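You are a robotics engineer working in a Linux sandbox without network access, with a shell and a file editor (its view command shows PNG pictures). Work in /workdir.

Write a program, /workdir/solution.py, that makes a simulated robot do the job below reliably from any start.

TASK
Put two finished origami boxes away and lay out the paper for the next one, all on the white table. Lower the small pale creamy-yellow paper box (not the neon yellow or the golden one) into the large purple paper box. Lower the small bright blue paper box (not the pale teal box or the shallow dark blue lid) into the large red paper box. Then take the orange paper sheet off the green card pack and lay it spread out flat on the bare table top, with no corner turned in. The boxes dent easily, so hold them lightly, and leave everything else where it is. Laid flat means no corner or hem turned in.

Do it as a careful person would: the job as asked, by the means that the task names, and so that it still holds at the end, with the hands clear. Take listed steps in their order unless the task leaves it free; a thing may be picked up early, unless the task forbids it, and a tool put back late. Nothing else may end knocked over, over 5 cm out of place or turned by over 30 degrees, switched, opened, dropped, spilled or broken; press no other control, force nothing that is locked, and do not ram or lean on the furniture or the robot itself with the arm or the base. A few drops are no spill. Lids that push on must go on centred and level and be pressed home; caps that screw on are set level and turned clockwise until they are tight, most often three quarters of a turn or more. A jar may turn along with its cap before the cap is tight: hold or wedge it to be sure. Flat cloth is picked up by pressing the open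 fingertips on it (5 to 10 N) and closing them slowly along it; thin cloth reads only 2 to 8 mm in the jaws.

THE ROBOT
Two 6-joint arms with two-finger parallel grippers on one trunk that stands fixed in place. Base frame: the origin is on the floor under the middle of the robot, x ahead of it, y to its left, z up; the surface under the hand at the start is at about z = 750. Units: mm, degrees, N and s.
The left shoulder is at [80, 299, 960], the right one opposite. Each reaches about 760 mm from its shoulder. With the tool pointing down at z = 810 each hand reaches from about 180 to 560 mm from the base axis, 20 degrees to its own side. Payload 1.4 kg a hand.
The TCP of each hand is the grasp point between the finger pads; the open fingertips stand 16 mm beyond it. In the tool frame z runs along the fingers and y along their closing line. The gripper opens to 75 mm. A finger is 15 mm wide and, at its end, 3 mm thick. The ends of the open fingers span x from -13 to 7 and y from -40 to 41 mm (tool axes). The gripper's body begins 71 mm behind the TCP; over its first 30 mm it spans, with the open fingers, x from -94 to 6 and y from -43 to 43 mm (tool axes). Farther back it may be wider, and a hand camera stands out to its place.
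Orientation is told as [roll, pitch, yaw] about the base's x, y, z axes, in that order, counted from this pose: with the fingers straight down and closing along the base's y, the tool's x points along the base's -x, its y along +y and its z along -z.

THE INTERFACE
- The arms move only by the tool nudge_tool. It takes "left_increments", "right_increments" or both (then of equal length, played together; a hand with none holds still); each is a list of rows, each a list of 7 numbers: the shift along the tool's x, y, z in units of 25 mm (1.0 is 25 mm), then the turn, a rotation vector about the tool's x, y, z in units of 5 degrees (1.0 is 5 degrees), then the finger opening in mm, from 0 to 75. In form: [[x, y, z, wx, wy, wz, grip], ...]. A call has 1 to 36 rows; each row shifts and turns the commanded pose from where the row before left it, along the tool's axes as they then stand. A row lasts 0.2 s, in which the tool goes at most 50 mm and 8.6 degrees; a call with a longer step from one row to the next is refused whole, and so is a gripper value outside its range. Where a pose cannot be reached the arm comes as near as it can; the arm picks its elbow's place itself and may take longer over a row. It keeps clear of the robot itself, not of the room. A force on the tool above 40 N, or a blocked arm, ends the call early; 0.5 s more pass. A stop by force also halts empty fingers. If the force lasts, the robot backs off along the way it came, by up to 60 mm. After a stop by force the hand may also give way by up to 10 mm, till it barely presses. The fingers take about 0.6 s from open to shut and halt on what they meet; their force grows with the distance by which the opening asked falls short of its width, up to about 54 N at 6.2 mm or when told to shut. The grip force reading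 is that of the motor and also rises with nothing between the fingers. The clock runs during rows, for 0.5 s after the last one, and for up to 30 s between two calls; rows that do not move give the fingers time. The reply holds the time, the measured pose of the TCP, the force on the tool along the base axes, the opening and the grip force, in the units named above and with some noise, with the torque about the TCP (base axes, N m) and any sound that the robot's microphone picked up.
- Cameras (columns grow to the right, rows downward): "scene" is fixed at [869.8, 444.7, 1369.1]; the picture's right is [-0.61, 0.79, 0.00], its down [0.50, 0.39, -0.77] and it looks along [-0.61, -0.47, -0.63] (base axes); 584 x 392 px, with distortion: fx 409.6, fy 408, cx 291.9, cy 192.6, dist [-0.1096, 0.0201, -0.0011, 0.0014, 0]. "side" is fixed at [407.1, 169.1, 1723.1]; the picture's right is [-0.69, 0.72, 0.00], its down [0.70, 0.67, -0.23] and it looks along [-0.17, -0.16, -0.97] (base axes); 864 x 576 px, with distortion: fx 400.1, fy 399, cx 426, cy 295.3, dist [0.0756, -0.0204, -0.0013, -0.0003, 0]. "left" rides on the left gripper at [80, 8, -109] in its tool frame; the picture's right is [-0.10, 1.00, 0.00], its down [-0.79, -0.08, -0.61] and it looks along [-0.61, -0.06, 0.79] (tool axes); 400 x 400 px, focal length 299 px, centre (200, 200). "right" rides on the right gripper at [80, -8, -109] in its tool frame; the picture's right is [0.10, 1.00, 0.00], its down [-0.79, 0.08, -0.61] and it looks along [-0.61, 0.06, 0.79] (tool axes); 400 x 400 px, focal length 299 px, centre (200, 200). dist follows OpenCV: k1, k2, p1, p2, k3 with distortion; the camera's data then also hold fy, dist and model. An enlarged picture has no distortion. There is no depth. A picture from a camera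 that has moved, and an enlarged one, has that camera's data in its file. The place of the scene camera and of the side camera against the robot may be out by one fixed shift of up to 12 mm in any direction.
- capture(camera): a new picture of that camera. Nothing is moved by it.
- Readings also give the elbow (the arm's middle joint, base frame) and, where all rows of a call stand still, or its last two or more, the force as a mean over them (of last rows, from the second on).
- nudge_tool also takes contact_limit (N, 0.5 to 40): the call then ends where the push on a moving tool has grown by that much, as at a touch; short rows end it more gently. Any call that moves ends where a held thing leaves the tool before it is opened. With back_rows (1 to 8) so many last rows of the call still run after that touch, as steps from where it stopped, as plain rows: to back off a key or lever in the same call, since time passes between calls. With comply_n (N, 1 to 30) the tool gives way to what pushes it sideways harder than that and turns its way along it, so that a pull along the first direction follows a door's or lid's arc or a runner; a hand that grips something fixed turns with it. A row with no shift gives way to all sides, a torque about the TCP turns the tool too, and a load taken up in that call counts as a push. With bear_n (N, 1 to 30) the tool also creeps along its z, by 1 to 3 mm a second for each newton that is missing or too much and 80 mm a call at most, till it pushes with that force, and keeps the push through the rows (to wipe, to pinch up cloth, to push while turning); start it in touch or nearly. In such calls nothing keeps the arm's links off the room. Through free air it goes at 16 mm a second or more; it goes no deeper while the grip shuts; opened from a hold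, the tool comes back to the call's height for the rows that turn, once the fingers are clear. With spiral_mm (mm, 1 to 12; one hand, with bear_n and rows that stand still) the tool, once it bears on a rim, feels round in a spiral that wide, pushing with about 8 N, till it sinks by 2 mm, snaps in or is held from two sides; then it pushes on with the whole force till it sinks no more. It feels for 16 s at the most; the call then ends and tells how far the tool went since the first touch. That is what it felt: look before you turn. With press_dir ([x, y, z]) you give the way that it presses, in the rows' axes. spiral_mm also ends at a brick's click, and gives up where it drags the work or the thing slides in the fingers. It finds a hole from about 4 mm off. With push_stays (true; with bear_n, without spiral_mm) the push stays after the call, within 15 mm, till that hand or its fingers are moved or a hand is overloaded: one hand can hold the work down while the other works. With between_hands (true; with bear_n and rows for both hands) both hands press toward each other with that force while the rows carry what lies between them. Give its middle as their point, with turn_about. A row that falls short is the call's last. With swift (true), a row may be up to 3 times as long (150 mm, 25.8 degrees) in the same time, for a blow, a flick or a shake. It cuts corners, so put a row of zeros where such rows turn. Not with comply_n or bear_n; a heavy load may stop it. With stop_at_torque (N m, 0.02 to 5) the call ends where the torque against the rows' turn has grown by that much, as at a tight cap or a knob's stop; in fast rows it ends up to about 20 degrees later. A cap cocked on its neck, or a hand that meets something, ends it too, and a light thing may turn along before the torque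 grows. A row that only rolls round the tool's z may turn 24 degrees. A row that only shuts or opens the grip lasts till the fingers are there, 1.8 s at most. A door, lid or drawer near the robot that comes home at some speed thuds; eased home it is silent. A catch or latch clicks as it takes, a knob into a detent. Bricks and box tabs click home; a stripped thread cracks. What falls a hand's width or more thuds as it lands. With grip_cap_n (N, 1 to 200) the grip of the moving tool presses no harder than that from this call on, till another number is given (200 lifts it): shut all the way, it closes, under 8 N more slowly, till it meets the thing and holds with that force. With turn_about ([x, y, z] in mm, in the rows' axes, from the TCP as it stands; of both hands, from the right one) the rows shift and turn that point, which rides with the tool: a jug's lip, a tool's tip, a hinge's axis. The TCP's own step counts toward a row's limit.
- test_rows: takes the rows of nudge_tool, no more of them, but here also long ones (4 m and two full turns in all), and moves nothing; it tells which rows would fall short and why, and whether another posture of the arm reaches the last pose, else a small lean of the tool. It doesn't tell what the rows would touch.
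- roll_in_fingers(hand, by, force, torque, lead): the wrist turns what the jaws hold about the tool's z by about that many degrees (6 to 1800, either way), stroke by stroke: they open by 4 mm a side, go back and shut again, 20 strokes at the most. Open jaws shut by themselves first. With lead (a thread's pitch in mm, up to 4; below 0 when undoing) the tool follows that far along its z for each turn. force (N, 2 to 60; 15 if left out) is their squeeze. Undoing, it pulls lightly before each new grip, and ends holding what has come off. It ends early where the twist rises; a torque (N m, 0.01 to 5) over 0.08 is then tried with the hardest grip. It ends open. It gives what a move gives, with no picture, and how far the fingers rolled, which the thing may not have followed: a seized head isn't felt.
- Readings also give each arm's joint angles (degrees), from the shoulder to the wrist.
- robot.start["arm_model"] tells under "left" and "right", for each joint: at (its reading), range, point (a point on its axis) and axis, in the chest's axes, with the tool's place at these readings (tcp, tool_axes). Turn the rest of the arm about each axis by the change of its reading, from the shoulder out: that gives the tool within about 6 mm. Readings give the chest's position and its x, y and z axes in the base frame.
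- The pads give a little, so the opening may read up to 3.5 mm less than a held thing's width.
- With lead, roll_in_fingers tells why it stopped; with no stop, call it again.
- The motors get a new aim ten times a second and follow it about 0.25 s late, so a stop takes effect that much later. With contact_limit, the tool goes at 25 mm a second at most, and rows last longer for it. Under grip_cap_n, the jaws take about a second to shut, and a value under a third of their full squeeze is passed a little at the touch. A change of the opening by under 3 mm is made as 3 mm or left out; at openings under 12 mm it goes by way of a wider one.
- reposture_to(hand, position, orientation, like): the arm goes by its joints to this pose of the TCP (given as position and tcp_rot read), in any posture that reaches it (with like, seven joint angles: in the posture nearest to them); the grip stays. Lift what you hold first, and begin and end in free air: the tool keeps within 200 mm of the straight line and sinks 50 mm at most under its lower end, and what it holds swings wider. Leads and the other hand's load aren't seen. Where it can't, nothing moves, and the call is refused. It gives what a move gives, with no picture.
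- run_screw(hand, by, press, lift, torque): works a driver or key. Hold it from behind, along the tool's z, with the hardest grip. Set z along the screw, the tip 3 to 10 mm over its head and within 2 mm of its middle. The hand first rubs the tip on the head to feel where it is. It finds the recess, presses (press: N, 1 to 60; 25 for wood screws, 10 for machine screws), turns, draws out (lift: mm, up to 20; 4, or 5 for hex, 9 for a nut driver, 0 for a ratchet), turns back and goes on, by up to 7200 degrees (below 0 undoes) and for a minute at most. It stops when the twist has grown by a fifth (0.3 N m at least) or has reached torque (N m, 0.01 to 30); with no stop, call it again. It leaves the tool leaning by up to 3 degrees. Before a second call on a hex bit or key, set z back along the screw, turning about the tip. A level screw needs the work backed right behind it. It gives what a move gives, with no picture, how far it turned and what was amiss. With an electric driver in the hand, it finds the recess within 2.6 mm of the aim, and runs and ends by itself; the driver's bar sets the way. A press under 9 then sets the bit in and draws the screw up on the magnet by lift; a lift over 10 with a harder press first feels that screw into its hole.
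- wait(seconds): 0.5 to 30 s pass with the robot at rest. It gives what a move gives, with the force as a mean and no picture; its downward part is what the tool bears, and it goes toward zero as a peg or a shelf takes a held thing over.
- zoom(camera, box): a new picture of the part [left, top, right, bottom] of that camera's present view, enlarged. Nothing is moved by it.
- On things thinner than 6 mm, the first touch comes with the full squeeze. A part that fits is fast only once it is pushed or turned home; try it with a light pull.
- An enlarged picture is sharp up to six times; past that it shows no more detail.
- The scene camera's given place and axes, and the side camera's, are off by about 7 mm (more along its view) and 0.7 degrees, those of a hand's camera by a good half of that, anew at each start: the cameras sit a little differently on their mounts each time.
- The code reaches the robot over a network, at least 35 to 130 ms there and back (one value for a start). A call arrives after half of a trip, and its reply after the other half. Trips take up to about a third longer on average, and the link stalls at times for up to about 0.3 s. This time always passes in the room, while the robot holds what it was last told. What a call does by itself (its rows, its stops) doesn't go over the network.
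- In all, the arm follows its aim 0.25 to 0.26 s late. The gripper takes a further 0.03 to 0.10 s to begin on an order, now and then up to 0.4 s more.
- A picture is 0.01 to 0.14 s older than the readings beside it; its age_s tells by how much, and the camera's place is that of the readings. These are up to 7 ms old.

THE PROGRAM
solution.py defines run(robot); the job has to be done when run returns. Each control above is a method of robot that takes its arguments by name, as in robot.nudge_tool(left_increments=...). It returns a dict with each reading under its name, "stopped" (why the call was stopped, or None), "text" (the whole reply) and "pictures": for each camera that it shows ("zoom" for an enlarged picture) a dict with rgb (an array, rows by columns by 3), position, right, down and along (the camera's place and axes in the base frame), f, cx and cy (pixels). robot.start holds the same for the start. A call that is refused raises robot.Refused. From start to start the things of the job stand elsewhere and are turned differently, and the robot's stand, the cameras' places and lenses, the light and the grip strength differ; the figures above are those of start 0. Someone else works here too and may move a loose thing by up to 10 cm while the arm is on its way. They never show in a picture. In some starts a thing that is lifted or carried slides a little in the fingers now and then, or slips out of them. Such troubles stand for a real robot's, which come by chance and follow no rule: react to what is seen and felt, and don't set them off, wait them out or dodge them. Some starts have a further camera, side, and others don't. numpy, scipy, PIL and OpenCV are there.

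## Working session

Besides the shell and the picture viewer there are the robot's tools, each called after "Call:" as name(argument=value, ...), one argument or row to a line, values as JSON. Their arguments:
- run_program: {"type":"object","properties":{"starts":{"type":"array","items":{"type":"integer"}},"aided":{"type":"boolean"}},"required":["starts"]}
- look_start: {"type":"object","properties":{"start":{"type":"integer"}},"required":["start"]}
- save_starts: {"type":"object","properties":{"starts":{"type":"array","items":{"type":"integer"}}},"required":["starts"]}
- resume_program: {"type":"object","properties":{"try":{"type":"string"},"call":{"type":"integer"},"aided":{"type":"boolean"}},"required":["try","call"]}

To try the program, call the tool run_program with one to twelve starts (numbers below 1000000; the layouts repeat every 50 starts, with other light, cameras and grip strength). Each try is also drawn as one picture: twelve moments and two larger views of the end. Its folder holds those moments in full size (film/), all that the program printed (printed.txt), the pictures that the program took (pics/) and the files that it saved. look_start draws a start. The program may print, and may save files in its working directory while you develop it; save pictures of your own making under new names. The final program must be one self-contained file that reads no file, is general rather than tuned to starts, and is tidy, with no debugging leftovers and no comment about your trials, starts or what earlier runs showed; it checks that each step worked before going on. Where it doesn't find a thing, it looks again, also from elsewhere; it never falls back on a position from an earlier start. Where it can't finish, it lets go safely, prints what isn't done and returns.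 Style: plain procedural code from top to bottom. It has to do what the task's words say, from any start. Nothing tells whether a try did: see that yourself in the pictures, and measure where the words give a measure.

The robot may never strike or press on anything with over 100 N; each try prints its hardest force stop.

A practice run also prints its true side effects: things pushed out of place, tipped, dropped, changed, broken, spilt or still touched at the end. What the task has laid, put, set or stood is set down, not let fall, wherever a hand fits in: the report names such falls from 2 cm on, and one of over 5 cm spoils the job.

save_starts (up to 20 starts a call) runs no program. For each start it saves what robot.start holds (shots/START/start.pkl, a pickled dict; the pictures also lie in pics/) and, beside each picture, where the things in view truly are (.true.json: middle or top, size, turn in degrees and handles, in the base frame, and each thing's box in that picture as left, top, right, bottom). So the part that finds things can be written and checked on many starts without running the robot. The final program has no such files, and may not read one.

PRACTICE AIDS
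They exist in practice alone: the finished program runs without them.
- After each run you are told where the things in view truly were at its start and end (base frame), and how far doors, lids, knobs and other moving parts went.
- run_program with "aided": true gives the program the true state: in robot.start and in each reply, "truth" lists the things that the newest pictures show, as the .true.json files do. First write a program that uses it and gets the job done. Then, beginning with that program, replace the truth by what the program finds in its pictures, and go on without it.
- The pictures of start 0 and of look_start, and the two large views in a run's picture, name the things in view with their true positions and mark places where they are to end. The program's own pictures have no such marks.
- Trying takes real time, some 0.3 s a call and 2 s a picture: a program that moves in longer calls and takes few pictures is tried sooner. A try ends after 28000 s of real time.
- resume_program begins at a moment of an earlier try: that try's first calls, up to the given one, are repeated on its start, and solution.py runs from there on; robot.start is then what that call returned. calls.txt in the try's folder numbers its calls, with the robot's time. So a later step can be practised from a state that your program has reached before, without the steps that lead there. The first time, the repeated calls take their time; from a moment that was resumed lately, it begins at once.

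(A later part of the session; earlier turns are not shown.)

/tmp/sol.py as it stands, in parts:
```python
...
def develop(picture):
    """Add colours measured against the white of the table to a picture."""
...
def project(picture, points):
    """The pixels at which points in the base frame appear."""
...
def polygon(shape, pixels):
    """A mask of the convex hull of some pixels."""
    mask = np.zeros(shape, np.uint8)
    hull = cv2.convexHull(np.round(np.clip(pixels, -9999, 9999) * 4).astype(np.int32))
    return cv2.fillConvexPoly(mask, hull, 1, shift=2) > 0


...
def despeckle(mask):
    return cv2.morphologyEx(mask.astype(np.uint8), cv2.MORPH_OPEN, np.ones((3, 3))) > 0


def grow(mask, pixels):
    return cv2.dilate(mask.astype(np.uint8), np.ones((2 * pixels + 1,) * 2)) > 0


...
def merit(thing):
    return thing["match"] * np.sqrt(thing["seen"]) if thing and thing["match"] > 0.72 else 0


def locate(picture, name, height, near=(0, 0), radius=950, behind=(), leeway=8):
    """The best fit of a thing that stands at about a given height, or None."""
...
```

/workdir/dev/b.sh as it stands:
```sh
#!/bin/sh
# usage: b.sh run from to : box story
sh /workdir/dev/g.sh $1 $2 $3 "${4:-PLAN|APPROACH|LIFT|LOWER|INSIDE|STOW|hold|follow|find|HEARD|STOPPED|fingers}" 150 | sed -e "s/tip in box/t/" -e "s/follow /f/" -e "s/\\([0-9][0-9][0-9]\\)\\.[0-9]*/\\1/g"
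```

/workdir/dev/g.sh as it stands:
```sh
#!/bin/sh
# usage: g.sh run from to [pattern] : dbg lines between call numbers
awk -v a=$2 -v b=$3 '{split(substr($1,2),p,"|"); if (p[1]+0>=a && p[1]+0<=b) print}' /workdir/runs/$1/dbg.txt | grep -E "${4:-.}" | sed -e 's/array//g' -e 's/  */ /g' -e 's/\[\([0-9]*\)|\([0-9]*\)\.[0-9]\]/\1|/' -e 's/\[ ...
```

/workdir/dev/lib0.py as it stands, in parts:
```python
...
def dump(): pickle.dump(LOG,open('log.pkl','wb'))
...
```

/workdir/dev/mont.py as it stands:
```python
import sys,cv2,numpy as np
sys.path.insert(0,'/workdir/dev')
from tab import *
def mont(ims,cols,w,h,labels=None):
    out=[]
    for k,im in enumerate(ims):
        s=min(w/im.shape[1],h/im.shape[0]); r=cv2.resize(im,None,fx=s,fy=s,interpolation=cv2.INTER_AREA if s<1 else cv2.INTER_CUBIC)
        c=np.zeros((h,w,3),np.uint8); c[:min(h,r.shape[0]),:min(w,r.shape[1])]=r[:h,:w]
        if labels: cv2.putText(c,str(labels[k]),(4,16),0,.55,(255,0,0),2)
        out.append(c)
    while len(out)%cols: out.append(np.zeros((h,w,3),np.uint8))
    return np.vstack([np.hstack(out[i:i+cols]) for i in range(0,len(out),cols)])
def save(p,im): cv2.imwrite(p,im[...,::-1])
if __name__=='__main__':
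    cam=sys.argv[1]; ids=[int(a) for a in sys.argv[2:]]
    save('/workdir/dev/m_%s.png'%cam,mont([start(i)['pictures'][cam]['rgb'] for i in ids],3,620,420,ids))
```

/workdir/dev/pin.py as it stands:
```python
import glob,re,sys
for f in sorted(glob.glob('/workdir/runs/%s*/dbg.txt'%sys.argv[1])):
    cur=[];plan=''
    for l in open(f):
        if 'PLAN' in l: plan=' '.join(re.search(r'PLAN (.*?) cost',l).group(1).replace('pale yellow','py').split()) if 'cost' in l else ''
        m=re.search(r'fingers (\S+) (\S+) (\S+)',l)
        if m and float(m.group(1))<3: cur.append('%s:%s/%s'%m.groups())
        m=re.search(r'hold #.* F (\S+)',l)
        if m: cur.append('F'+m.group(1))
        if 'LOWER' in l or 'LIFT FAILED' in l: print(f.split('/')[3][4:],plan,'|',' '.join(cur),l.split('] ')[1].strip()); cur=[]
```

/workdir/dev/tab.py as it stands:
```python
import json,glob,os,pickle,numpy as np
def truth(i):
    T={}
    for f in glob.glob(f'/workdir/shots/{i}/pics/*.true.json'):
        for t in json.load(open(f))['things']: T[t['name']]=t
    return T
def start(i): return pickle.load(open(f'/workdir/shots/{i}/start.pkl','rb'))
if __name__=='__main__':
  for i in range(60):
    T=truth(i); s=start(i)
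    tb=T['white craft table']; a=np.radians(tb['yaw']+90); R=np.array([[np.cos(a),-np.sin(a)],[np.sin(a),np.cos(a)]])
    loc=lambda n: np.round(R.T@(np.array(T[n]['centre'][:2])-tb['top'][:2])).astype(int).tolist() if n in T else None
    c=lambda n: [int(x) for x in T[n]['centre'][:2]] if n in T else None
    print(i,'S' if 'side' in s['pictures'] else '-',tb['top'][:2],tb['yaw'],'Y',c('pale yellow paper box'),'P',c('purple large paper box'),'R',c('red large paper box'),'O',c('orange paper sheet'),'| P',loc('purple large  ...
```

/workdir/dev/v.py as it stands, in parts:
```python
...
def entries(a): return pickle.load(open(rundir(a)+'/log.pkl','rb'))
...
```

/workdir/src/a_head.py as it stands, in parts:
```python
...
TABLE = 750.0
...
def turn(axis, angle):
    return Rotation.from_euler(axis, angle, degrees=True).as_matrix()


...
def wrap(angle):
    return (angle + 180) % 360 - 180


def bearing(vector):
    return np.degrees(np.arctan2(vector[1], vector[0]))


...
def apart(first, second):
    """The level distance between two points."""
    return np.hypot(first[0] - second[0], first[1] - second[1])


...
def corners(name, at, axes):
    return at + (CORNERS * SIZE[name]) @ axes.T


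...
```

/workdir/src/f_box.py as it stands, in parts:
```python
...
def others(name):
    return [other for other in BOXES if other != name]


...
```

```bash
cd /workdir && python3 dev/pin.py 043 | cut -c1-210; sh dev/g.sh 043_start2105 0 175 "PLAN|APPROACH|LIFT|LOWER|STOW|follow|find" 140 | sed -e "s/\([0-9][0-9][0-9]\)\.[0-9]*/\1/g" | head -70
```

```text
start2037 py left h 26 side 1 lean 24 | 2.3:2.1/0.1 2.0:1.8/0.1 1.8:2.6/0.0 1.8:2.6/0.0 1.5:1.3/2.8 F2.2 F2.4 F2.4 F3.0 LOWER True held
start2037 blue left h -63 side -1 lean 12 | F2.4 2.3:2.9/0.1 2.0:2.3/0.1 1.8:1.6/0.0 1.8:2.3/0.1 1.5:1.8/0.0 1.5:1.3/1.3 1.5:2.1/0.2 1.5:1.3/0.1 1.5:1.3/2.2 F1.7 F1.4 F1.9 F1.9 LOWER True held
start2038 py left h 27 side 1 lean 32 | 2.3:2.4/0.1 2.0:1.5/0.7 1.8:2.1/0.0 1.8:1.4/2.0 F1.3 F0.9 F0.2 LOWER False held
start2038 py left h 27 side 1 lean 32 | F1.2 F0.9 F1.0 LOWER True held
start2038 blue left h -64 side -1 lean 12 | F1.5 2.3:3.2/0.0 2.0:1.4/0.4 1.8:1.6/0.0 1.8:1.2/2.0 F2.6 F2.6 F2.3 F2.6 LOWER True held
start2039 py left h 25 side 1 lean 32 | 2.3:3.4/0.1 2.0:2.4/0.1 1.8:1.5/1.2 1.8:2.2/0.1 1.5:2.2/0.0 1.5:1.4/3.0 F2.7 F2.4 F2.3 F2.8 LOWER True held
start2039 blue left h 27 side 1 lean 24 | F2.3 2.3:2.9/0.0 2.0:1.8/0.1 1.8:2.7/0.0 1.8:1.4/0.4 1.5:1.4/0.6 1.5:1.4/1.3 1.5:1.3/2.6 F1.7 F2.2 F2.3 F2.0 LOWER True held
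start2103 py right h -20 side -1 lean 18 | 2.3:2.1/0.1 2.0:1.6/3.3 F3.0 F2.7 F2.7 F2.4 LOWER True held
start2103 blue right h 72 side 1 lean 6 | F2.6 2.3:2.3/0.1 2.0:1.3/1.0 1.8:2.1/0.1 1.8:1.8/0.0 1.5:1.3/0.9 1.5:1.8/0.2 1.5:1.3/0.0 1.5:1.0/3.9 F3.5 F3.8 F3.9 F3.5 LOWER True held
start2105 py right h -22 side -1 lean 28 | 2.3:2.0/0.0 2.0:1.6/0.7 1.8:2.3/0.1 1.8:2.7/0.1 1.5:2.0/0.1 1.5:1.6/2.8 F2.4 F2.6 F2.9 F2.5 LOWER True held
start2105 blue right h -19 side -1 lean 24 | F2.8 2.3:3.1/4.0 F2.5 F2.5 F2.5 F2.5 LOWER True held
start2107 py right h -23 side -1 lean 18 | 2.3:2.7/0.0 2.0:2.7/0.1 1.8:2.9/0.0 1.8:2.2/0.1 1.5:1.8/0.7 1.5:1.6/3.2 F2.7 F3.0 F2.6 F2.5 LOWER True held
start2107 blue right h 71 side 1 lean 12 | F2.5 2.3:2.2/0.0 2.0:1.6/0.0 1.8:1.3/1.6 1.8:2.1/0.0 1.5:1.2/2.3 F3.4 F2.7 F3.0 F3.2 LOWER True held
start2109 py right h -21 side -1 lean 32 | 2.3:1.8/0.6 2.0:2.9/0.0 1.8:1.8/1.2 1.8:2.9/0.0 1.5:2.4/0.1 1.5:1.6/3.7 F3.3 F3.4 F3.8 F3.9 LOWER True held
start2109 blue right h -18 side -1 lean 18 | F3.6 2.3:2.9/2.8 F3.1 F2.4 F2.3 F2.3 LOWER True held
start2111 py right h -21 side -1 lean 12 | 2.3:3.2/0.0 2.0:2.5/0.2 1.8:1.4/1.9 F2.3 F1.5 F2.1 F1.5 LOWER True held
start2111 blue right h 72 side 1 lean 0 | F2.0 2.3:2.2/0.1 2.0:2.5/0.1 1.8:1.8/0.0 1.8:3.2/0.1 1.5:1.4/2.1 F2.2 F2.6 F2.1 F2.2 LOWER True held
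start2113 py right h -19 side -1 lean 24 | 2.3:2.8/0.2 2.0:2.5/0.0 1.8:1.9/0.2 1.8:1.6/2.9 F2.1 F2.6 F2.2 F2.3 LOWER True held
start2113 blue right h 71 side 1 lean 12 | F2.7 2.3:2.6/0.1 2.0:1.9/0.1 1.8:1.2/1.8 1.8:1.8/0.1 1.5:1.3/1.3 1.5:1.9/0.0 1.5:2.4/0.0 1.5:1.5/0.0 1.5:2.0/0.0 1.5:2.1/0.0 1.5:1.3/1.9 F1.7 F1.6 F1.7 F1.7 LOWER True
start2135 py right h -18 side -1 lean 32 | 2.3:2.0/0.0 2.0:10.5/0.0 1.8:2.0/0.0 1.8:2.0/0.1 1.5:1.6/4.0 F4.1 F3.2 F2.6 F3.9 LOWER True held
start2135 blue right h -18 side -1 lean 18 | F3.1 2.3:3.1/4.1 F3.8 F3.3 F3.4 F3.6 LOWER True held
4| find purple [659 20.7 747] yaw -12 up [-0.3 0.1] m 0.93 s 0.97 
4| find py [622 -290 761] yaw -22 up [-0. -0.] m 0.94 s 0.91 
4| PLAN py right h -22 side -1 lean 28 cost 0.32 ('pale yellow', ([420, -180, 750]))
7| follow #2 py [626 -295 768] yaw -19 up [1.6 -0.4] m 0.97 s 0.97 
11| follow #3 py [625 -299 771] yaw -19 up [1.9 -0.8] m 0.97 s 0.97 
14| follow #4 py [625 -299 771] yaw -18 up [1.8 -0.8] m 0.98 s 0.94 
19| follow #5 py [625 -299 771] yaw -18 up [1.8 -0.4] m 0.97 s 0.84 
19| APPROACH True True
33| LIFT ok
42| LOWER True held
53| find py [470 -584 753] yaw 1 up [-0.3 0.3] m 0.90 s 0.95 
53| PLAN py right h -89 side -1 lean 36 cost 0.52 ('pale yellow', ([555, 45., 750]))
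56| follow #13 None
56| APPROACH False False
60| find py [470 -584 753] yaw 1 up [-0.3 0.3] m 0.90 s 0.95 
60| PLAN py right h -89 side -1 lean 12 cost 0.06 ('pale yellow', ([330, -135, 750]))
63| follow #16 None
63| APPROACH False False
67| find py [470 -584 753] yaw 1 up [-0.3 0.3] m 0.90 s 0.95 
67| PLAN py right h -89 side -1 lean 36 cost 0.52 ('pale yellow', ([555, 45., 750]))
70| follow #19 None
70| APPROACH False False
74| find py [470 -584 753] yaw 1 up [-0.3 0.3] m 0.90 s 0.95 
74| PLAN py right h -89 side -1 lean 36 cost 0.52 ('pale yellow', ([555, 45., 750]))
77| follow #22 None
77| APPROACH False False
81| find py [470 -584 753] yaw 1 up [-0.3 0.3] m 0.90 s 0.95 
81| PLAN py right h -89 side -1 lean 36 cost 0.52 ('pale yellow', ([555, 45., 750]))
84| follow #25 None
84| APPROACH False False
88| find py [470 -584 753] yaw 1 up [-0.3 0.3] m 0.90 s 0.95 
88| PLAN py right h -89 side -1 lean 36 cost 0.52 ('pale yellow', ([555, 45., 750]))
91| follow #28 None
91| APPROACH False False
95| find py [469 -584 753] yaw 1 up [-0.3 0.3] m 0.90 s 0.95 
95| PLAN py right h -89 side -1 lean 36 cost 0.52 ('pale yellow', ([555, 45., 750]))
98| follow #31 None
98| APPROACH False False
102| find py [469 -584 753] yaw 1 up [-0.3 0.3] m 0.90 s 0.95 
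102| PLAN py right h -89 side -1 lean 12 cost 0.06 ('pale yellow', ([330, -135, 750]))
105| follow #34 None
105| APPROACH False False
109| find py [469 -584 753] yaw 1 up [-0.3 0.3] m 0.90 s 0.95 
109| PLAN py right h -89 side -1 lean 36 cost 0.52 ('pale yellow', ([555, 45., 750]))
112| follow #37 None
112| APPROACH False False
116| find py [470 -584 753] yaw 1 up [-0.3 0.3] m 0.90 s 0.95 
116| PLAN py right h -89 side -1 lean 12 cost 0.06 ('pale yellow', ([330, -135, 750]))
119| follow #40 None
119| APPROACH False False
123| find py [470 -584 753] yaw 1 up [-0.3 0.3] m 0.90 s 0.95 
123| PLAN py right h -89 side -1 lean 36 cost 0.52 ('pale yellow', ([555, 45., 750]))
126| follow #43 None
126| APPROACH False False
126| === STOW py False
130| find red [455 -29.5 739] yaw 1 up [-0.2 -0.2] m 0.92 s 0.96 
130| find blue [598 -262 739] yaw -19 up [-0.4 -0.1] m 0.88 s 0.93 
130| PLAN blue right h -19 side -1 lean 24 cost 0.23 ('red', ([455, -29.5, 739]))
133| follow #46 blue [602 -267 742] yaw -19 up [1.6 0.7] m 0.95 s 0.99 
136| follow #47 blue [601 -272 745] yaw -20 up [2.4 0.4] m 0.95 s 0.99 
139| follow #48 blue [601 -271 745] yaw -18 up [2.1 -0.3] m 0.95 s 0.96 
142| follow #49 blue [601 -271 745] yaw -18 up [1.7 -0.9] m 0.96 s 0.90 
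142| APPROACH True True
146| LIFT ok
148| follow #51 red [453 -33.7 749] yaw 4 up [-0. -1.2] m 0.97 s 0.71 
153| follow #52 red [454 -35.6 749] yaw 4 up [-0.1 -1.5] m 0.97 s 0.76 
156| follow #53 red [454 -36.1 749] yaw 4 up [-0.4 -1.5] m 0.97 s 0.70 
156| LOWER True held
175| find red [468 -72.6 764] yaw 8 up [-3.2 3.4] m 0.91 s 0.46 
```

```bash
cd /workdir && sh dev/b.sh 043_start2039 40 90 "PLAN|APPROACH|LIFT|LOWER|INSIDE|STOW|hold|follow|find|STOPPED" | head -40; cat dev/v.py | head -40
```

```text
47| find py [752 -30.5 758] yaw -43 up [-0.2 -0.2] m 0.84 s 0.84 
47| PLAN py None None
47| === STOW py False
49| find red [320 177 751] yaw 1 up [0.1 0.1] m 0.94 s 0.98 
49| find blue [612 291 746] yaw 27 up [-0.1 -0.1] m 0.91 s 0.96 
49| PLAN blue left h 27 side 1 lean 24 cost 0.25 ('red', ([320, 177, 751]))
52| f#15 blue [621 282 743] yaw 28 up [0. 0.7] m 0.95 s 0.99 
55| f#16 blue [620 282 746] yaw 29 up [0.2 0.8] m 0.96 s 0.99 
59| f#17 blue [620 285 747] yaw 29 up [-0.1 1.2] m 0.96 s 0.94 
64| f#18 blue [620 285 748] yaw 28 up [-1.2 1.8] m 0.96 s 0.87 
68| APPROACH True True
83| hold #19 t [-2. 28.1 9.2] pitch 23 F 1.7 blue [618 286 810] yaw 26 up [-0.3 1.9] m 0.96 s 0.86 
83| LIFT ok
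86| hold #20 t [-1.3 27.7 10.5] pitch 24 F 2.2 blue [319 198 823] yaw -1 up [0.5 0.] m 0.97 s 0.87 
86| f#20 red [321 172 750] yaw 2 up [1.5 0.6] m 0.97 s 0.67 
89| hold #21 t [-1.5 28.1 10.8] pitch 24 F 2.3 blue [318 171 804] yaw 2 up [2.4 0.3] m 0.97 s 0.87 
89| f#21 red [319 172 749] yaw 3 up [1.9 1.5] m 0.98 s 0.75 
import sys; sys.path.insert(0,'/workdir/dev')
from load import *
def rundir(a): return sorted(glob.glob('/workdir/runs/*'))[-int(a)] if len(a)<3 else sorted(glob.glob('/workdir/runs/'+a+'*'))[0]
def entries(a): return pickle.load(open(rundir(a)+'/log.pkl','rb'))
def repic(e):
    p=develop(e['pic']); p['fixed']=e['pic']['fixed']; return p
if __name__=='__main__':
    L=entries(sys.argv[1]); cols,w=map(int,sys.argv[2:4])
    idx=eval('list(range(len(L)))'+sys.argv[4]) if len(sys.argv)>4 and ':' in sys.argv[4] else eval(sys.argv[4]) if len(sys.argv)>4 else range(len(L))
    raw=len(sys.argv)>5
    save('/workdir/dev/c.png',mont([draw(L[i]['pic'],[] if raw else L[i]['fits'],1 if w<=420 else 1.5) for i in idx],cols,w,w,['%d %s'%(i,L[i]['cam']) for i in idx]))
```

```bash
cd /workdir && cat dev/load.py | head -60; ls shots | tr '\n' ' '; python3 - <<'E'
import sys; sys.path.insert(0,'/workdir/dev')
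from v import *
for r in ('043_start2105','043_start2039'):
    L=entries(r); print(r,[(i,e['cam'],e['n']) for i,e in enumerate(L)][:16])
E
python3 dev/v.py 043_start2105 2 600 "[0,1,11,12]"
```

```text
import glob,sys,types,json,pickle,numpy as np,cv2
sys.path.insert(0,'/workdir/dev')
from mont import mont,save,truth,start
src=''.join(open(f).read() for f in sorted(glob.glob('/workdir/src/[a-z]_*.py')))
open('/tmp/sol.py','w').write(src)
exec(compile(src,'/tmp/sol.py','exec'),globals())
NAMES={'pale yellow':'pale yellow paper box','blue':'blue paper box','purple':'purple large paper box','red':'red large paper box','sheet':'orange paper sheet','pack':'sealed card pack'}
np.set_printoptions(precision=2,suppress=True,linewidth=200)
def true_thing(T,n):
    t=T[NAMES[n]]
    if n=='sheet':
        c=np.array(t['own_corners']); return dict(name=n,at=c.mean(0),axes=turn('z',bearing(c[1]-c[0])))
    return dict(name=n,at=np.array([*t['centre'][:2],t['foot_top_z'][0]]),axes=turn('z',t['yaw']))
def draw(pic,ts,k=1):
    im=cv2.resize(pic['rgb'],None,fx=k,fy=k,interpolation=cv2.INTER_CUBIC)
    for t in ts:
        if t is None: continue
        uv=np.clip((project(pic,corners(t['name'],t['at'],t['axes']))+.5)*k-.5,-5000,5000)
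        for a in range(8):
            for b in range(a):
                if (CORNERS[a]!=CORNERS[b]).sum()==1: cv2.line(im,*[tuple(np.round(uv[c]*4).astype(int).tolist()) for c in(a,b)],(255,255,255) if t['name'] in BOXES else (0,0,255),1,cv2.LINE_AA,2)
    return im
0 1 10 11 12 123456 13 14 15 16 17 18 19 2 20 21 22 23 234567 24 25 26 27 28 29 3 30 31 32 33 34 345678 35 36 37 38 39 4 40 41 42 43 44 45 456789 46 47 48 49 5 50 500001 51 52 53 54 55 56 567890 57 58 59 6 612342 7 733303 8 845554 9 999905 043_start2105 [(0, 'scene', 3), (1, 'side', 4), (2, 'right', 7), (3, 'right', 11), (4, 'right', 14), (5, 'right', 19), (6, 'right', 33), (7, 'right', 36), (8, 'right', 39), (9, 'right', 42), (10, 'right', 44), (11, 'scene', 52), (12, 'side', 53), (13, 'right', 56), (14, 'scene', 59), (15, 'side', 60)]
043_start2039 [(0, 'scene', 3), (1, 'side', 4), (2, 'left', 7), (3, 'left', 9), (4, 'left', 11), (5, 'left', 14), (6, 'left', 28), (7, 'left', 30), (8, 'left', 33), (9, 'left', 36), (10, 'left', 38), (11, 'scene', 46), (12, 'side', 47), (13, 'scene', 48), (14, 'side', 49), (15, 'left', 52)]
```

View /workdir/dev/c.png

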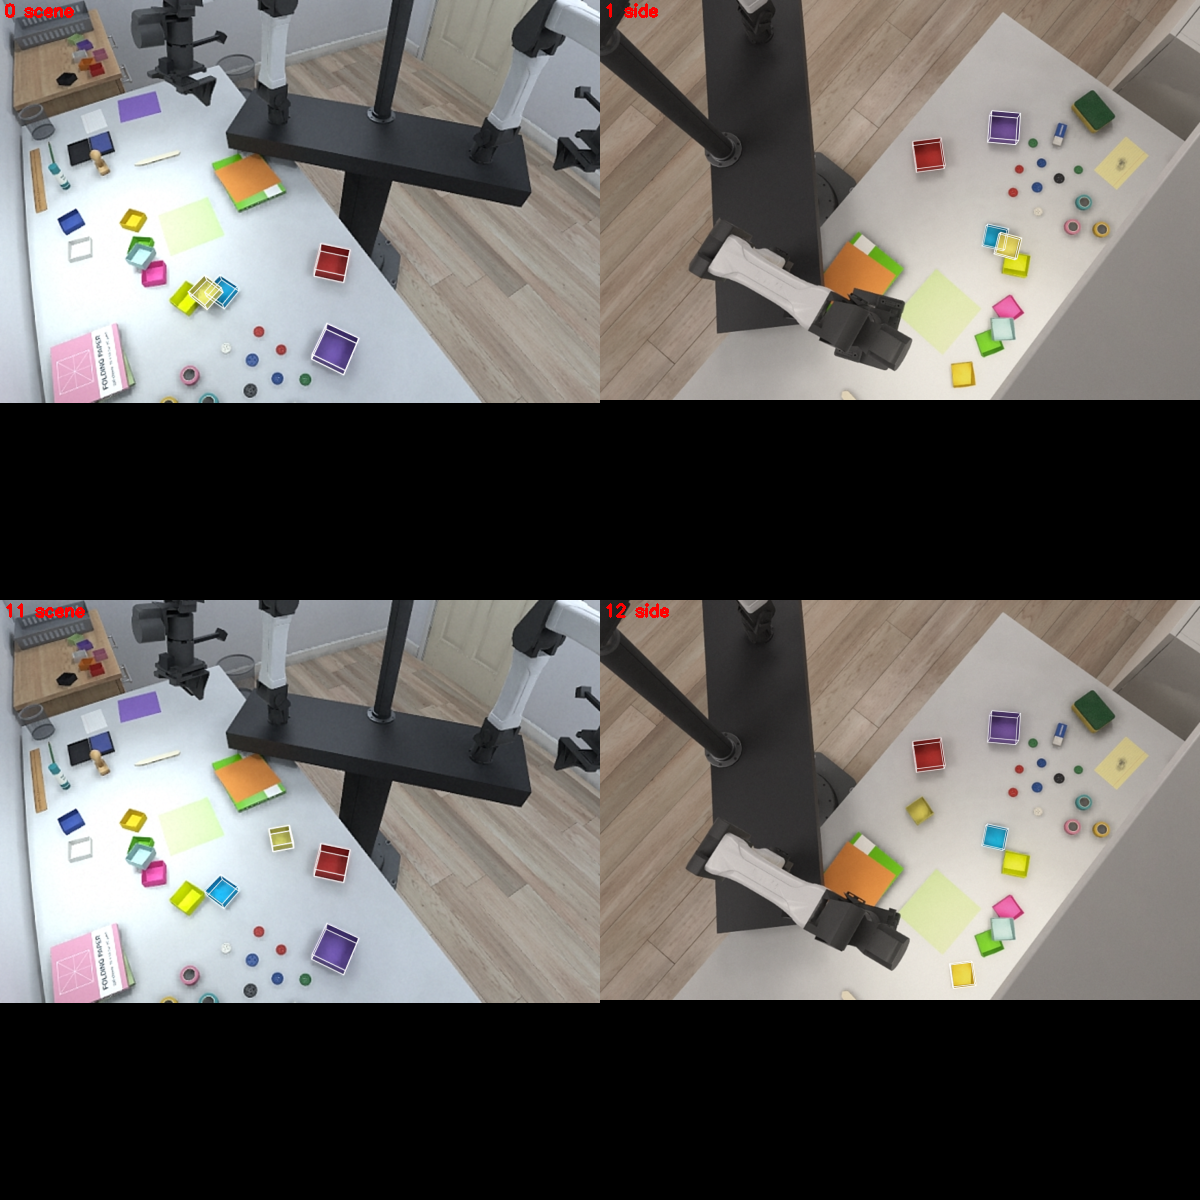

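```bash
cd /workdir && cat dev/mont.py; python3 -c "
import json;d=json.load(open('/workdir/shots/5/pics/000_side.true.json'));print(type(d),len(d));print([t['name'] for t in (d if isinstance(d,list) else d['things'])]);print((d if isinstance(d,list) else d['things'])[0])"; ls runs/040_start2035/pics | head -12; cat runs/040_start2035/pics/004_s*.json | head -c 700; nproc
```

```text
import sys,cv2,numpy as np
sys.path.insert(0,'/workdir/dev')
from tab import *
def mont(ims,cols,w,h,labels=None):
    out=[]
    for k,im in enumerate(ims):
        s=min(w/im.shape[1],h/im.shape[0]); r=cv2.resize(im,None,fx=s,fy=s,interpolation=cv2.INTER_AREA if s<1 else cv2.INTER_CUBIC)
        c=np.zeros((h,w,3),np.uint8); c[:min(h,r.shape[0]),:min(w,r.shape[1])]=r[:h,:w]
        if labels: cv2.putText(c,str(labels[k]),(4,16),0,.55,(255,0,0),2)
        out.append(c)
    while len(out)%cols: out.append(np.zeros((h,w,3),np.uint8))
    return np.vstack([np.hstack(out[i:i+cols]) for i in range(0,len(out),cols)])
def save(p,im): cv2.imwrite(p,im[...,::-1])
if __name__=='__main__':
    cam=sys.argv[1]; ids=[int(a) for a in sys.argv[2:]]
    save('/workdir/dev/m_%s.png'%cam,mont([start(i)['pictures'][cam]['rgb'] for i in ids],3,620,420,ids))
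<class 'dict'> 2
['pale yellow paper box', 'purple large paper box', 'blue paper box', 'red large paper box', 'orange paper sheet', 'white craft table', 'sealed card pack', 'pale green paper sheet', 'pale teal paper box', 'golden yellow paper box', 'green paper box', 'bone folder', 'hot pink paper box', 'neon yellow paper box']
{'name': 'pale yellow paper box', 'centre': [624.0, -297.0, 788.0], 'size': [53.0, 55.0, 26.0], 'yaw': -110.0, 'tilt': 0, 'foot_top_z': [775.0, 801.0], 'box': [537, 276, 572, 310]}
000_left.json
000_left.png
000_right.json
000_right.png
000_scene.json
000_scene.png
000_side.json
000_side.png
004_left.json
004_left.png
008_scene.json
008_scene.png
2cat: 'runs/040_start2035/pics/004_s*.json': No such file or directory
```

```bash
cd /workdir && cat dev/tab.py | head -30; cat runs/040_start2035/pics/008_scene.json | head -c 600; cat > dev/y1.py <<'E'
import sys; sys.path.insert(0,'/workdir/dev')
from load import *
import os,re
from PIL import Image
def layout(n):
    T={}
    for f in glob.glob('/workdir/shots/%d/pics/*.true.json'%(n%50)):
        for t in json.load(open(f))['things']: T[t['name']]=t
    return T
REF=layout(5)
def place(n,name):
    T=layout(n); a,b=REF['pale yellow paper box'],T['pale yellow paper box']
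    R=turn('z',b['yaw']-a['yaw']); t=T.get(name)
    if t is None:
        t=REF[name]; c=np.array(b['centre'])+R@(np.array(t['centre'])-a['centre']); return np.array([*c[:2],t['foot_top_z'][0]]),t['yaw']+b['yaw']-a['yaw']
    if 'own_corners' in t:
        c=np.array(t['own_corners']); return c.mean(0),bearing(c[1]-c[0])
    return np.array([*t['centre'][:2],t['foot_top_z'][0]]),t['yaw']
def loadpic(f):
    d=json.load(open(f[:-4]+'.json')); d['rgb']=np.array(Image.open(f).convert('RGB'))
    for k in('position','right','down','along'): d[k]=np.array(d[k],float)
    return d
def sources():
    seen={}
    for d in sorted(glob.glob('/workdir/shots/*')): seen[int(os.path.basename(d))]=d
    for d in sorted(glob.glob('/workdir/runs/*')):
        if os.path.exists(d+'/pics/000_scene.png'): seen[int(re.search(r'start(\d+)',d).group(1))]=d
    return seen
E
python3 - <<'E'
import sys; sys.path.insert(0,'/workdir/dev')
from y1 import *
S=sources(); print(len(S))
print(json.load(open(S[2035]+'/pics/000_scene.json')).keys())
for n in (0,2,7,39): print(place(n,'golden yellow paper box'), 'golden yellow paper box' in layout(n))
E
```

```text
import json,glob,os,pickle,numpy as np
def truth(i):
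    T={}
    for f in glob.glob(f'/workdir/shots/{i}/pics/*.true.json'):
        for t in json.load(open(f))['things']: T[t['name']]=t
    return T
def start(i): return pickle.load(open(f'/workdir/shots/{i}/start.pkl','rb'))
if __name__=='__main__':
  for i in range(60):
    T=truth(i); s=start(i)
    tb=T['white craft table']; a=np.radians(tb['yaw']+90); R=np.array([[np.cos(a),-np.sin(a)],[np.sin(a),np.cos(a)]])
    loc=lambda n: np.round(R.T@(np.array(T[n]['centre'][:2])-tb['top'][:2])).astype(int).tolist() if n in T else None
    c=lambda n: [int(x) for x in T[n]['centre'][:2]] if n in T else None
    print(i,'S' if 'side' in s['pictures'] else '-',tb['top'][:2],tb['yaw'],'Y',c('pale yellow paper box'),'P',c('purple large paper box'),'R',c('red large paper box'),'O',c('orange paper sheet'),'| P',loc('purple large paper box'),'R',loc('red large paper box'),'g' if 'pale green paper sheet' in T else '-', s['pictures']['scene']['position'].round())
{"position": [940.8, -96.2, 1488.7], "right": [-0.0416, 0.9991, 0.0], "down": [0.7292, 0.0304, -0.6836], "along": [-0.6831, -0.0285, -0.7298], "f": 448.6, "cx": 291.9, "cy": 192.6, "fy": 446.9, "dist": [-0.1096, 0.0201, -0.0011, 0.0014, 0], "model": "radial", "age_s": 0.057}182
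dict_keys(['position', 'right', 'down', 'along', 'f', 'cx', 'cy', 'fy', 'dist', 'model', 'age_s'])
(array([705.94, -82.25, 750.  ]), -135.0) False
(array([705.94, -82.25, 750.  ]), -135.0) False
(array([ 440., -557.,  750.]), -180.0) True
(array([755.94, -32.25, 750.  ]), -135.0) False
```

```bash
cd /workdir && cat > dev/y2.py <<'E'
import sys; sys.path.insert(0,'/workdir/dev')
from y1 import *
def pixels_of(pic,n,name,model,lo,hi,smin):
    at,yaw=place(n,name); axes=turn('z',yaw)
    px=project(pic,corners(model,at,axes))
    H,W=pic['hue'].shape
    if px.min()<0 or px[:,0].max()>W or px[:,1].max()>H or (at-pic['position'])@pic['axes'][:,2]<50: return None
    own=(np.abs(wrap(pic['hue']-(lo+hi)/2))<(hi-lo)/2)&(pic['saturation']>smin)
    m=polygon((H,W),px); best=(0,None)
    for dx in range(-8,9,2):
        for dy in range(-8,9,2):
            mm=np.roll(m,(dy,dx),(0,1)); s=(mm&own).sum()-1e-3*(dx*dx+dy*dy)
            if s>best[0]: best=(s,mm)
    if best[1] is None: return None
    core=own&~grow(~best[1],2)
    if core.sum()<0.35*m.sum(): return None
    return np.stack([pic[k][core] for k in('hue','saturation','value')],1).astype(np.float16)
out=[]
for n,d in sources().items():
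    files=sorted(f for f in glob.glob(d+'/pics/*.png') if re.search(r'/\d+_(scene|side)\.png$',f))
    for cam in('scene','side'):
        fs=[f for f in files if f.endswith(cam+'.png')][:2]
        for f in fs[-1:]:
            pic=develop(loadpic(f)); r=dict(n=n,cam=cam,f=f)
            for key,name,model,lo,hi,smin in(('pale','pale yellow paper box','blue',35,75,.2),('gold','golden yellow paper box','blue',30,70,.3),('neon','neon yellow paper box','blue',45,85,.5),('sheet','orange paper sheet','sheet',15,40,.3),('red','red large paper box','red',-15,15,.3)):
                r[key]=pixels_of(pic,n,name,model,lo,hi,smin)
            out.append(r)
pickle.dump(out,open('/workdir/dev/yel.pkl','wb')); print(len(out))
E
time python3 dev/y2.py && cat > dev/y3.py <<'E'
import pickle,numpy as np,cv2
D=pickle.load(open('/workdir/dev/yel.pkl','rb'))
np.set_printoptions(precision=2,suppress=True,linewidth=200)
def q(a,k,p): return np.percentile(a[:,k].astype(float),p)
for key in('pale','gold','neon','sheet','red'):
    R=[r[key] for r in D if r[key] is not None]; print(key,len(R))
    for lab,k,p in(('hue50',0,50),('hue20',0,20),('sat30',1,30),('sat50',1,50),('sat80',1,80),('val50',2,50)):
        print('   ',lab,np.percentile([q(a,k,p) for a in R],(0,1,5,50,95,99,100)))
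im=np.full((700,1400,3),255,np.uint8)
for r in D:
    for key,c in(('pale',(255,0,0)),('gold',(0,0,255)),('neon',(0,160,0))):
        a=r[key]
        if a is None: continue
        for j,p in enumerate((30,80)):
            cv2.circle(im,(int((q(a,0,50)-38)*22)+700*j,int(700-(q(a,1,p)-.3)*950)),3 if r['cam']=='side' else 2,c,1 if r['cam']=='side' else -1)
for j in(0,1):
  for h in range(40,70,5): cv2.putText(im,str(h),((h-38)*22+700*j,695),0,.5,(0,0,0))
  for s in np.arange(.4,1.01,.1): cv2.putText(im,'%.1f'%s,(700*j,int(700-(s-.3)*950)),0,.5,(0,0,0))
cv2.imwrite('/workdir/dev/c.png',im)
E
python3 dev/y3.py
```

```text
364
pale 364
    hue50 [53.38 53.54 53.69 54.44 59.22 62.62 63.84]
    hue20 [52.56 52.86 53.16 53.78 54.9  57.95 61.69]
    sat30 [0.48 0.5  0.53 0.55 0.57 0.66 0.88]
    sat50 [0.51 0.53 0.55 0.56 0.66 0.9  0.92]
    sat80 [0.56 0.57 0.57 0.62 0.89 0.97 0.99]
    val50 [0.74 0.76 0.8  0.96 1.11 1.14 1.19]
gold 265
    hue50 [48.22 48.55 49.12 49.88 52.66 59.09 65.25]
    hue20 [45.56 45.66 45.88 46.88 48.94 50.7  53.42]
    sat30 [0.63 0.66 0.71 0.79 0.85 0.86 0.87]
    sat50 [0.67 0.69 0.74 0.82 0.88 0.89 0.9 ]
    sat80 [0.71 0.73 0.8  0.87 0.94 0.96 0.97]
    val50 [0.82 0.83 0.86 1.07 1.26 1.31 1.35]
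neon 364
    hue50 [54.84 55.96 60.94 62.47 62.97 63.41 64.31]
    hue20 [53.78 54.14 54.59 61.38 62.25 62.58 63.34]
    sat30 [0.54 0.57 0.66 0.86 0.92 0.93 0.93]
    sat50 [0.62 0.64 0.76 0.92 0.95 0.96 0.97]
    sat80 [0.65 0.83 0.91 0.98 1.   1.   1.  ]
    val50 [0.74 0.83 0.86 1.   1.18 1.23 1.24]
sheet 364
    hue50 [25.75 25.92 26.35 27.48 28.58 29.91 31.89]
    hue20 [25.02 25.38 25.78 27.05 28.19 28.58 30.64]
    sat30 [0.62 0.65 0.67 0.68 0.7  0.71 0.72]
    sat50 [0.65 0.67 0.67 0.68 0.7  0.71 0.72]
    sat80 [0.66 0.67 0.68 0.69 0.71 0.73 0.73]
    val50 [0.68 0.69 0.79 0.99 1.14 1.17 1.2 ]
red 361
    hue50 [0.61 0.82 0.96 1.45 2.03 2.22 2.37]
    hue20 [0.29 0.41 0.5  0.99 1.67 1.83 2.05]
    sat30 [0.59 0.69 0.69 0.71 0.73 0.74 0.74]
    sat50 [0.66 0.7  0.71 0.72 0.74 0.75 0.75]
    sat80 [0.71 0.72 0.73 0.75 0.8  0.81 0.84]
    val50 [0.5  0.51 0.54 0.65 0.78 0.85 0.9 ]
real	0m55.909s
user	0m53.519s
sys	0m1.394s
```

View /workdir/dev/c.png

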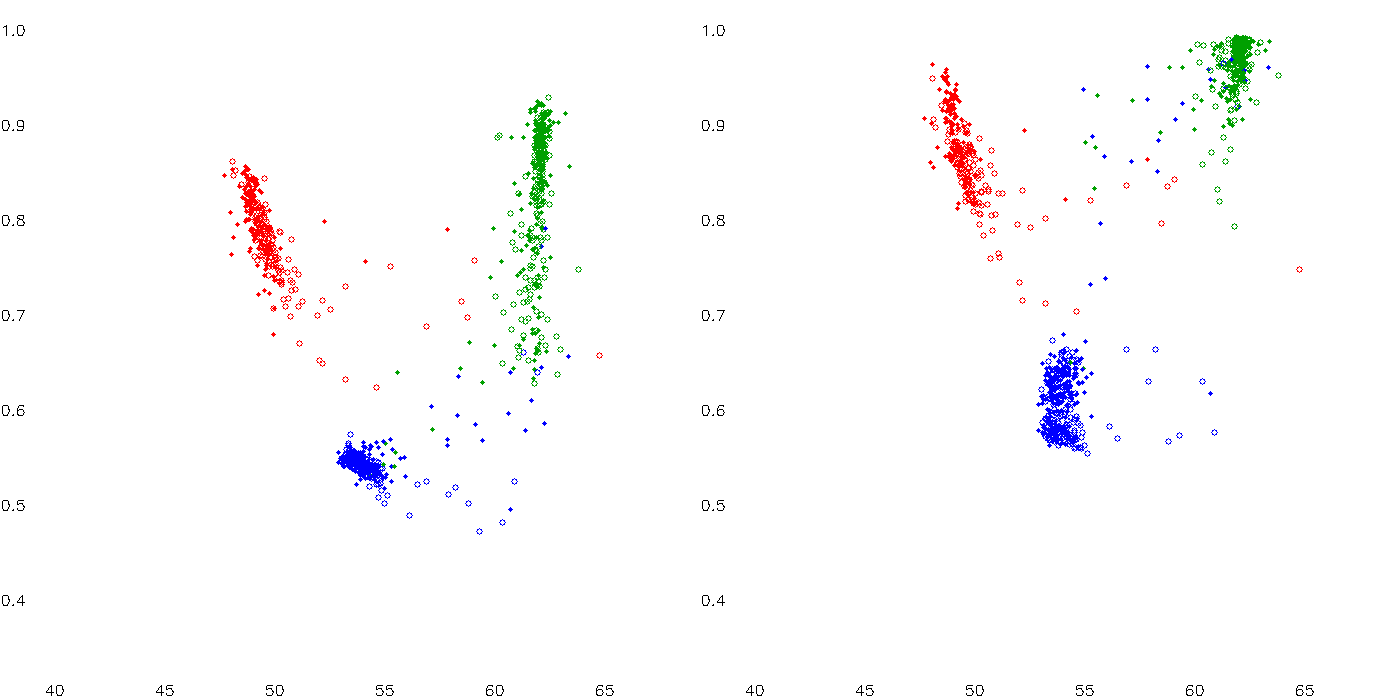

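```bash
cd /workdir && cat > dev/y4.py <<'E'
import sys; sys.path.insert(0,'/workdir/dev')
from y1 import *
import load
cv2.setNumThreads(1)
part=int(sys.argv[1]); found=[]
def spy(picture,signs,box):
    inside=polygon(signs.shape,project(picture,corners(box['name'],box['at'],box['axes'])))
    core=despeckle(signs>0)&~grow(~inside,1)
    whole=~grow(~inside,1)&(picture['saturation']>.25)&(np.abs(picture['hue']-56)<20)
    if merit(box)>0.3 and core.any():
        def take(m):
            a=np.c_[np.stack([picture[k][m] for k in('hue','saturation','value')],1),picture['rgb'][m].max(1)]
            return a[::max(1,len(a)//600)].astype(np.float16)
        px=project(picture,corners(box['name'],box['at'],box['axes']))
        found.append(dict(at=box['at'],merit=merit(box),match=box['match'],core=take(core),whole=take(whole),px=px))
    return True
load.look_alike=spy
out=[]
for i,(n,d) in enumerate(sources().items()):
    if i%2!=part: continue
    gold,neon=place(n,'golden yellow paper box')[0],place(n,'neon yellow paper box')[0]
    files=sorted(f for f in glob.glob(d+'/pics/*.png') if re.search(r'/\d+_(scene|side|left|right)\.png$',f))
    pick=[]
    for cam in('scene','side'): pick+=[f for f in files if f.endswith(cam+'.png')][:4]
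    hands=[f for f in files if re.search('left|right',f)]; pick+=hands[:6]+hands[6::3]
    for f in pick:
        pic=develop(loadpic(f)); pic['fixed']=bool(re.search('scene|side',f)); del found[:]
        locate(pic,'pale yellow',TABLE+13,behind=others('pale yellow'))
        for c in found: out.append(dict(c,n=n,f=f,fixed=pic['fixed'],to_gold=apart(c['at'],gold),to_neon=apart(c['at'],neon),to_pale=apart(c['at'],place(n,'pale yellow paper box')[0])))
pickle.dump(out,open('/workdir/dev/cand%d.pkl'%part,'wb')); print(len(out))
E
export OMP_NUM_THREADS=1 OPENBLAS_NUM_THREADS=1; time (python3 dev/y4.py 0 & sleep 3; python3 dev/y4.py 1; wait)
```

```text
1106
1112
real	2m26.728s
user	4m28.174s
sys	0m3.600s
```

```bash
cd /workdir && cat > dev/y5.py <<'E'
import pickle,numpy as np,cv2,collections
D=sum([pickle.load(open('/workdir/dev/cand%d.pkl'%k,'rb')) for k in(0,1)],[])
np.set_printoptions(precision=2,suppress=True,linewidth=200)
def q(a,k,p): return np.percentile(a[:,k].astype(float),p)
for r in D:
    r['flat']=q(r['core'],2,90)/q(r['core'],2,10)
    r['label']='gold' if r['to_gold']<60 else 'neon' if r['to_neon']<25 and r['to_pale']>25 else 'pale0' if r['to_pale']<40 else 'flat' if r['flat']<1.09 else 'other'
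if __name__=='__main__':
  for fixed in(True,False):
    for key in('pale0','other','gold','neon','flat'):
        R=[r for r in D if r['label']==key and r['fixed']==fixed]; print('fixed' if fixed else 'hand',key,len(R))
        if not R: continue
        for lab,f in(('merit',lambda r:r['merit']),('flat',lambda r:r['flat']),('s30',lambda r:q(r['core'],1,30)),('s50',lambda r:q(r['core'],1,50)),('s70',lambda r:q(r['core'],1,70)),('ws50',lambda r:q(r['whole'],1,50)),('h50',lambda r:q(r['core'],0,50))):
            print('   ',lab.ljust(6),np.percentile([f(r) for r in R],(0,1,5,50,95,99,100)))
E
python3 dev/y5.py
```

```text
fixed pale0 598
    merit  [0.78 0.85 0.88 0.92 0.95 0.96 0.97]
    flat   [1.19 1.22 1.3  1.46 1.58 1.66 1.73]
    s30    [0.47 0.49 0.52 0.55 0.56 0.56 0.58]
    s50    [0.51 0.52 0.54 0.56 0.58 0.59 0.59]
    s70    [0.54 0.55 0.56 0.58 0.61 0.63 0.64]
    ws50   [0.5  0.51 0.54 0.56 0.58 0.58 0.59]
    h50    [53.31 53.53 53.71 54.38 55.5  59.78 61.31]
fixed other 398
    merit  [0.31 0.42 0.53 0.81 0.92 0.94 0.95]
    flat   [1.11 1.13 1.21 1.45 1.66 1.71 1.96]
    s30    [0.46 0.5  0.53 0.56 0.58 0.6  0.74]
    s50    [0.5  0.51 0.55 0.57 0.61 0.63 0.76]
    s70    [0.52 0.53 0.56 0.59 0.65 0.66 0.77]
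    ws50   [0.47 0.51 0.54 0.57 0.59 0.61 0.75]
    h50    [47.28 51.03 52.06 52.87 54.   54.53 54.62]
fixed gold 243
    merit  [0.34 0.35 0.39 0.69 0.85 0.88 0.89]
    flat   [1.13 1.14 1.19 1.38 1.49 1.51 1.54]
    s30    [0.63 0.63 0.66 0.74 0.79 0.8  0.82]
    s50    [0.66 0.67 0.69 0.77 0.81 0.82 0.83]
    s70    [0.68 0.69 0.73 0.8  0.83 0.83 0.84]
    ws50   [0.65 0.67 0.68 0.78 0.83 0.84 0.84]
    h50    [48.47 48.54 49.69 50.53 53.37 53.96 55.98]
fixed neon 10
    merit  [0.34 0.35 0.35 0.7  0.93 0.94 0.94]
    flat   [1.   1.   1.   1.36 1.51 1.51 1.51]
    s30    [0.53 0.53 0.53 0.54 0.63 0.63 0.63]
    s50    [0.55 0.55 0.55 0.61 0.65 0.65 0.65]
    s70    [0.6  0.6  0.6  0.65 0.67 0.67 0.67]
    ws50   [0.55 0.55 0.55 0.63 0.77 0.77 0.77]
    h50    [54.06 54.08 54.15 55.98 61.44 61.46 61.47]
fixed flat 5
    merit  [0.45 0.46 0.49 0.63 0.65 0.65 0.65]
    flat   [1.02 1.03 1.03 1.03 1.03 1.03 1.03]
    s30    [0.31 0.31 0.31 0.31 0.32 0.32 0.32]
    s50    [0.31 0.31 0.31 0.31 0.32 0.32 0.32]
    s70    [0.32 0.32 0.32 0.32 0.33 0.33 0.33]
    ws50   [0.31 0.31 0.31 0.31 0.32 0.32 0.32]
    h50    [51.66 51.66 51.66 51.73 51.99 52.   52.  ]
hand pale0 662
    merit  [0.33 0.54 0.81 0.94 0.97 0.98 0.98]
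    flat   [1.15 1.21 1.25 1.54 1.7  1.81 2.02]
    s30    [0.5  0.5  0.51 0.52 0.56 0.58 0.65]
    s50    [0.51 0.52 0.52 0.55 0.61 0.62 0.65]
    s70    [0.52 0.53 0.55 0.64 0.67 0.69 0.72]
    ws50   [0.51 0.51 0.52 0.55 0.6  0.62 0.65]
    h50    [53.5  53.66 53.91 55.37 58.38 59.57 60.41]
hand other 237
    merit  [0.34 0.35 0.4  0.74 0.95 0.97 0.98]
    flat   [1.1  1.12 1.16 1.44 1.88 2.11 2.32]
    s30    [0.5  0.5  0.52 0.56 0.67 0.71 0.75]
    s50    [0.51 0.52 0.53 0.58 0.69 0.78 0.8 ]
    s70    [0.52 0.53 0.55 0.64 0.7  0.84 0.84]
    ws50   [0.51 0.51 0.52 0.58 0.68 0.75 0.85]
    h50    [46.47 46.59 46.9  53.34 55.28 58.24 59.62]
hand gold 37
    merit  [0.34 0.34 0.36 0.48 0.77 0.91 0.92]
    flat   [1.02 1.04 1.1  1.28 1.5  1.56 1.59]
    s30    [0.64 0.64 0.67 0.71 0.75 0.78 0.79]
    s50    [0.67 0.67 0.73 0.78 0.82 0.82 0.83]
    s70    [0.7  0.7  0.77 0.83 0.84 0.85 0.85]
    ws50   [0.67 0.67 0.68 0.78 0.83 0.83 0.83]
    h50    [49.   49.04 49.12 49.56 50.86 52.74 53.  ]
hand neon 22
    merit  [0.33 0.38 0.56 0.81 0.93 0.93 0.93]
    flat   [1.14 1.16 1.27 1.56 1.76 1.79 1.8 ]
    s30    [0.5  0.5  0.51 0.52 0.55 0.55 0.55]
    s50    [0.53 0.53 0.53 0.54 0.58 0.59 0.59]
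    s70    [0.54 0.55 0.59 0.64 0.66 0.66 0.66]
    ws50   [0.51 0.51 0.53 0.54 0.6  0.62 0.62]
    h50    [53.09 53.27 53.95 55.44 56.37 56.82 56.94]
hand flat 6
    merit  [0.3  0.31 0.32 0.46 0.67 0.69 0.69]
    flat   [1.03 1.03 1.03 1.04 1.07 1.07 1.08]
    s30    [0.31 0.31 0.31 0.53 0.61 0.63 0.63]
    s50    [0.31 0.31 0.31 0.54 0.63 0.65 0.65]
    s70    [0.31 0.31 0.31 0.54 0.63 0.65 0.66]
    ws50   [0.31 0.31 0.31 0.54 0.62 0.64 0.64]
    h50    [52.03 52.04 52.08 53.22 54.45 54.51 54.53]
```

```bash
cd /workdir && cat > dev/y6.py <<'E'
import sys; sys.path.insert(0,'/workdir/dev')
from y5 import *
from mont import mont,save
from PIL import Image
R=[r for r in D if (r['label'] in('pale0','other','neon') and q(r['core'],1,30)>0.59) or (r['label']=='neon' and r['fixed']) or (r['label']=='gold' and q(r['core'],1,30)<0.65)]
R.sort(key=lambda r:(not r['fixed'],r['label'],-q(r['core'],1,30)))
print(len(R)); ims=[];labs=[]
for r in R[:80]:
    im=np.array(Image.open(r['f']).convert('RGB')); c=r['px'].mean(0); h=max(np.ptp(r['px'],axis=0).max()*.9,25)
    k=140/(2*h); t=cv2.warpAffine(im,np.array([[k,0,70-k*c[0]],[0,k,70-k*c[1]]]),(140,140),flags=cv2.INTER_CUBIC)
    cv2.polylines(t,[cv2.convexHull(((r['px']-c)*k+70).astype(np.int32))],True,(255,255,255))
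    cv2.putText(t,'%s%s %.2f'%('F' if r['fixed'] else 'h',r['label'],q(r['core'],1,30)),(2,12),0,.42,(0,0,255),1); cv2.putText(t,'%d m%.2f'%(r['n'],r['merit']),(2,135),0,.42,(255,0,0),1)
    ims.append(t)
save('/workdir/dev/c.png',mont(ims,10,140,140))
E
python3 dev/y6.py
```

```text
83
```

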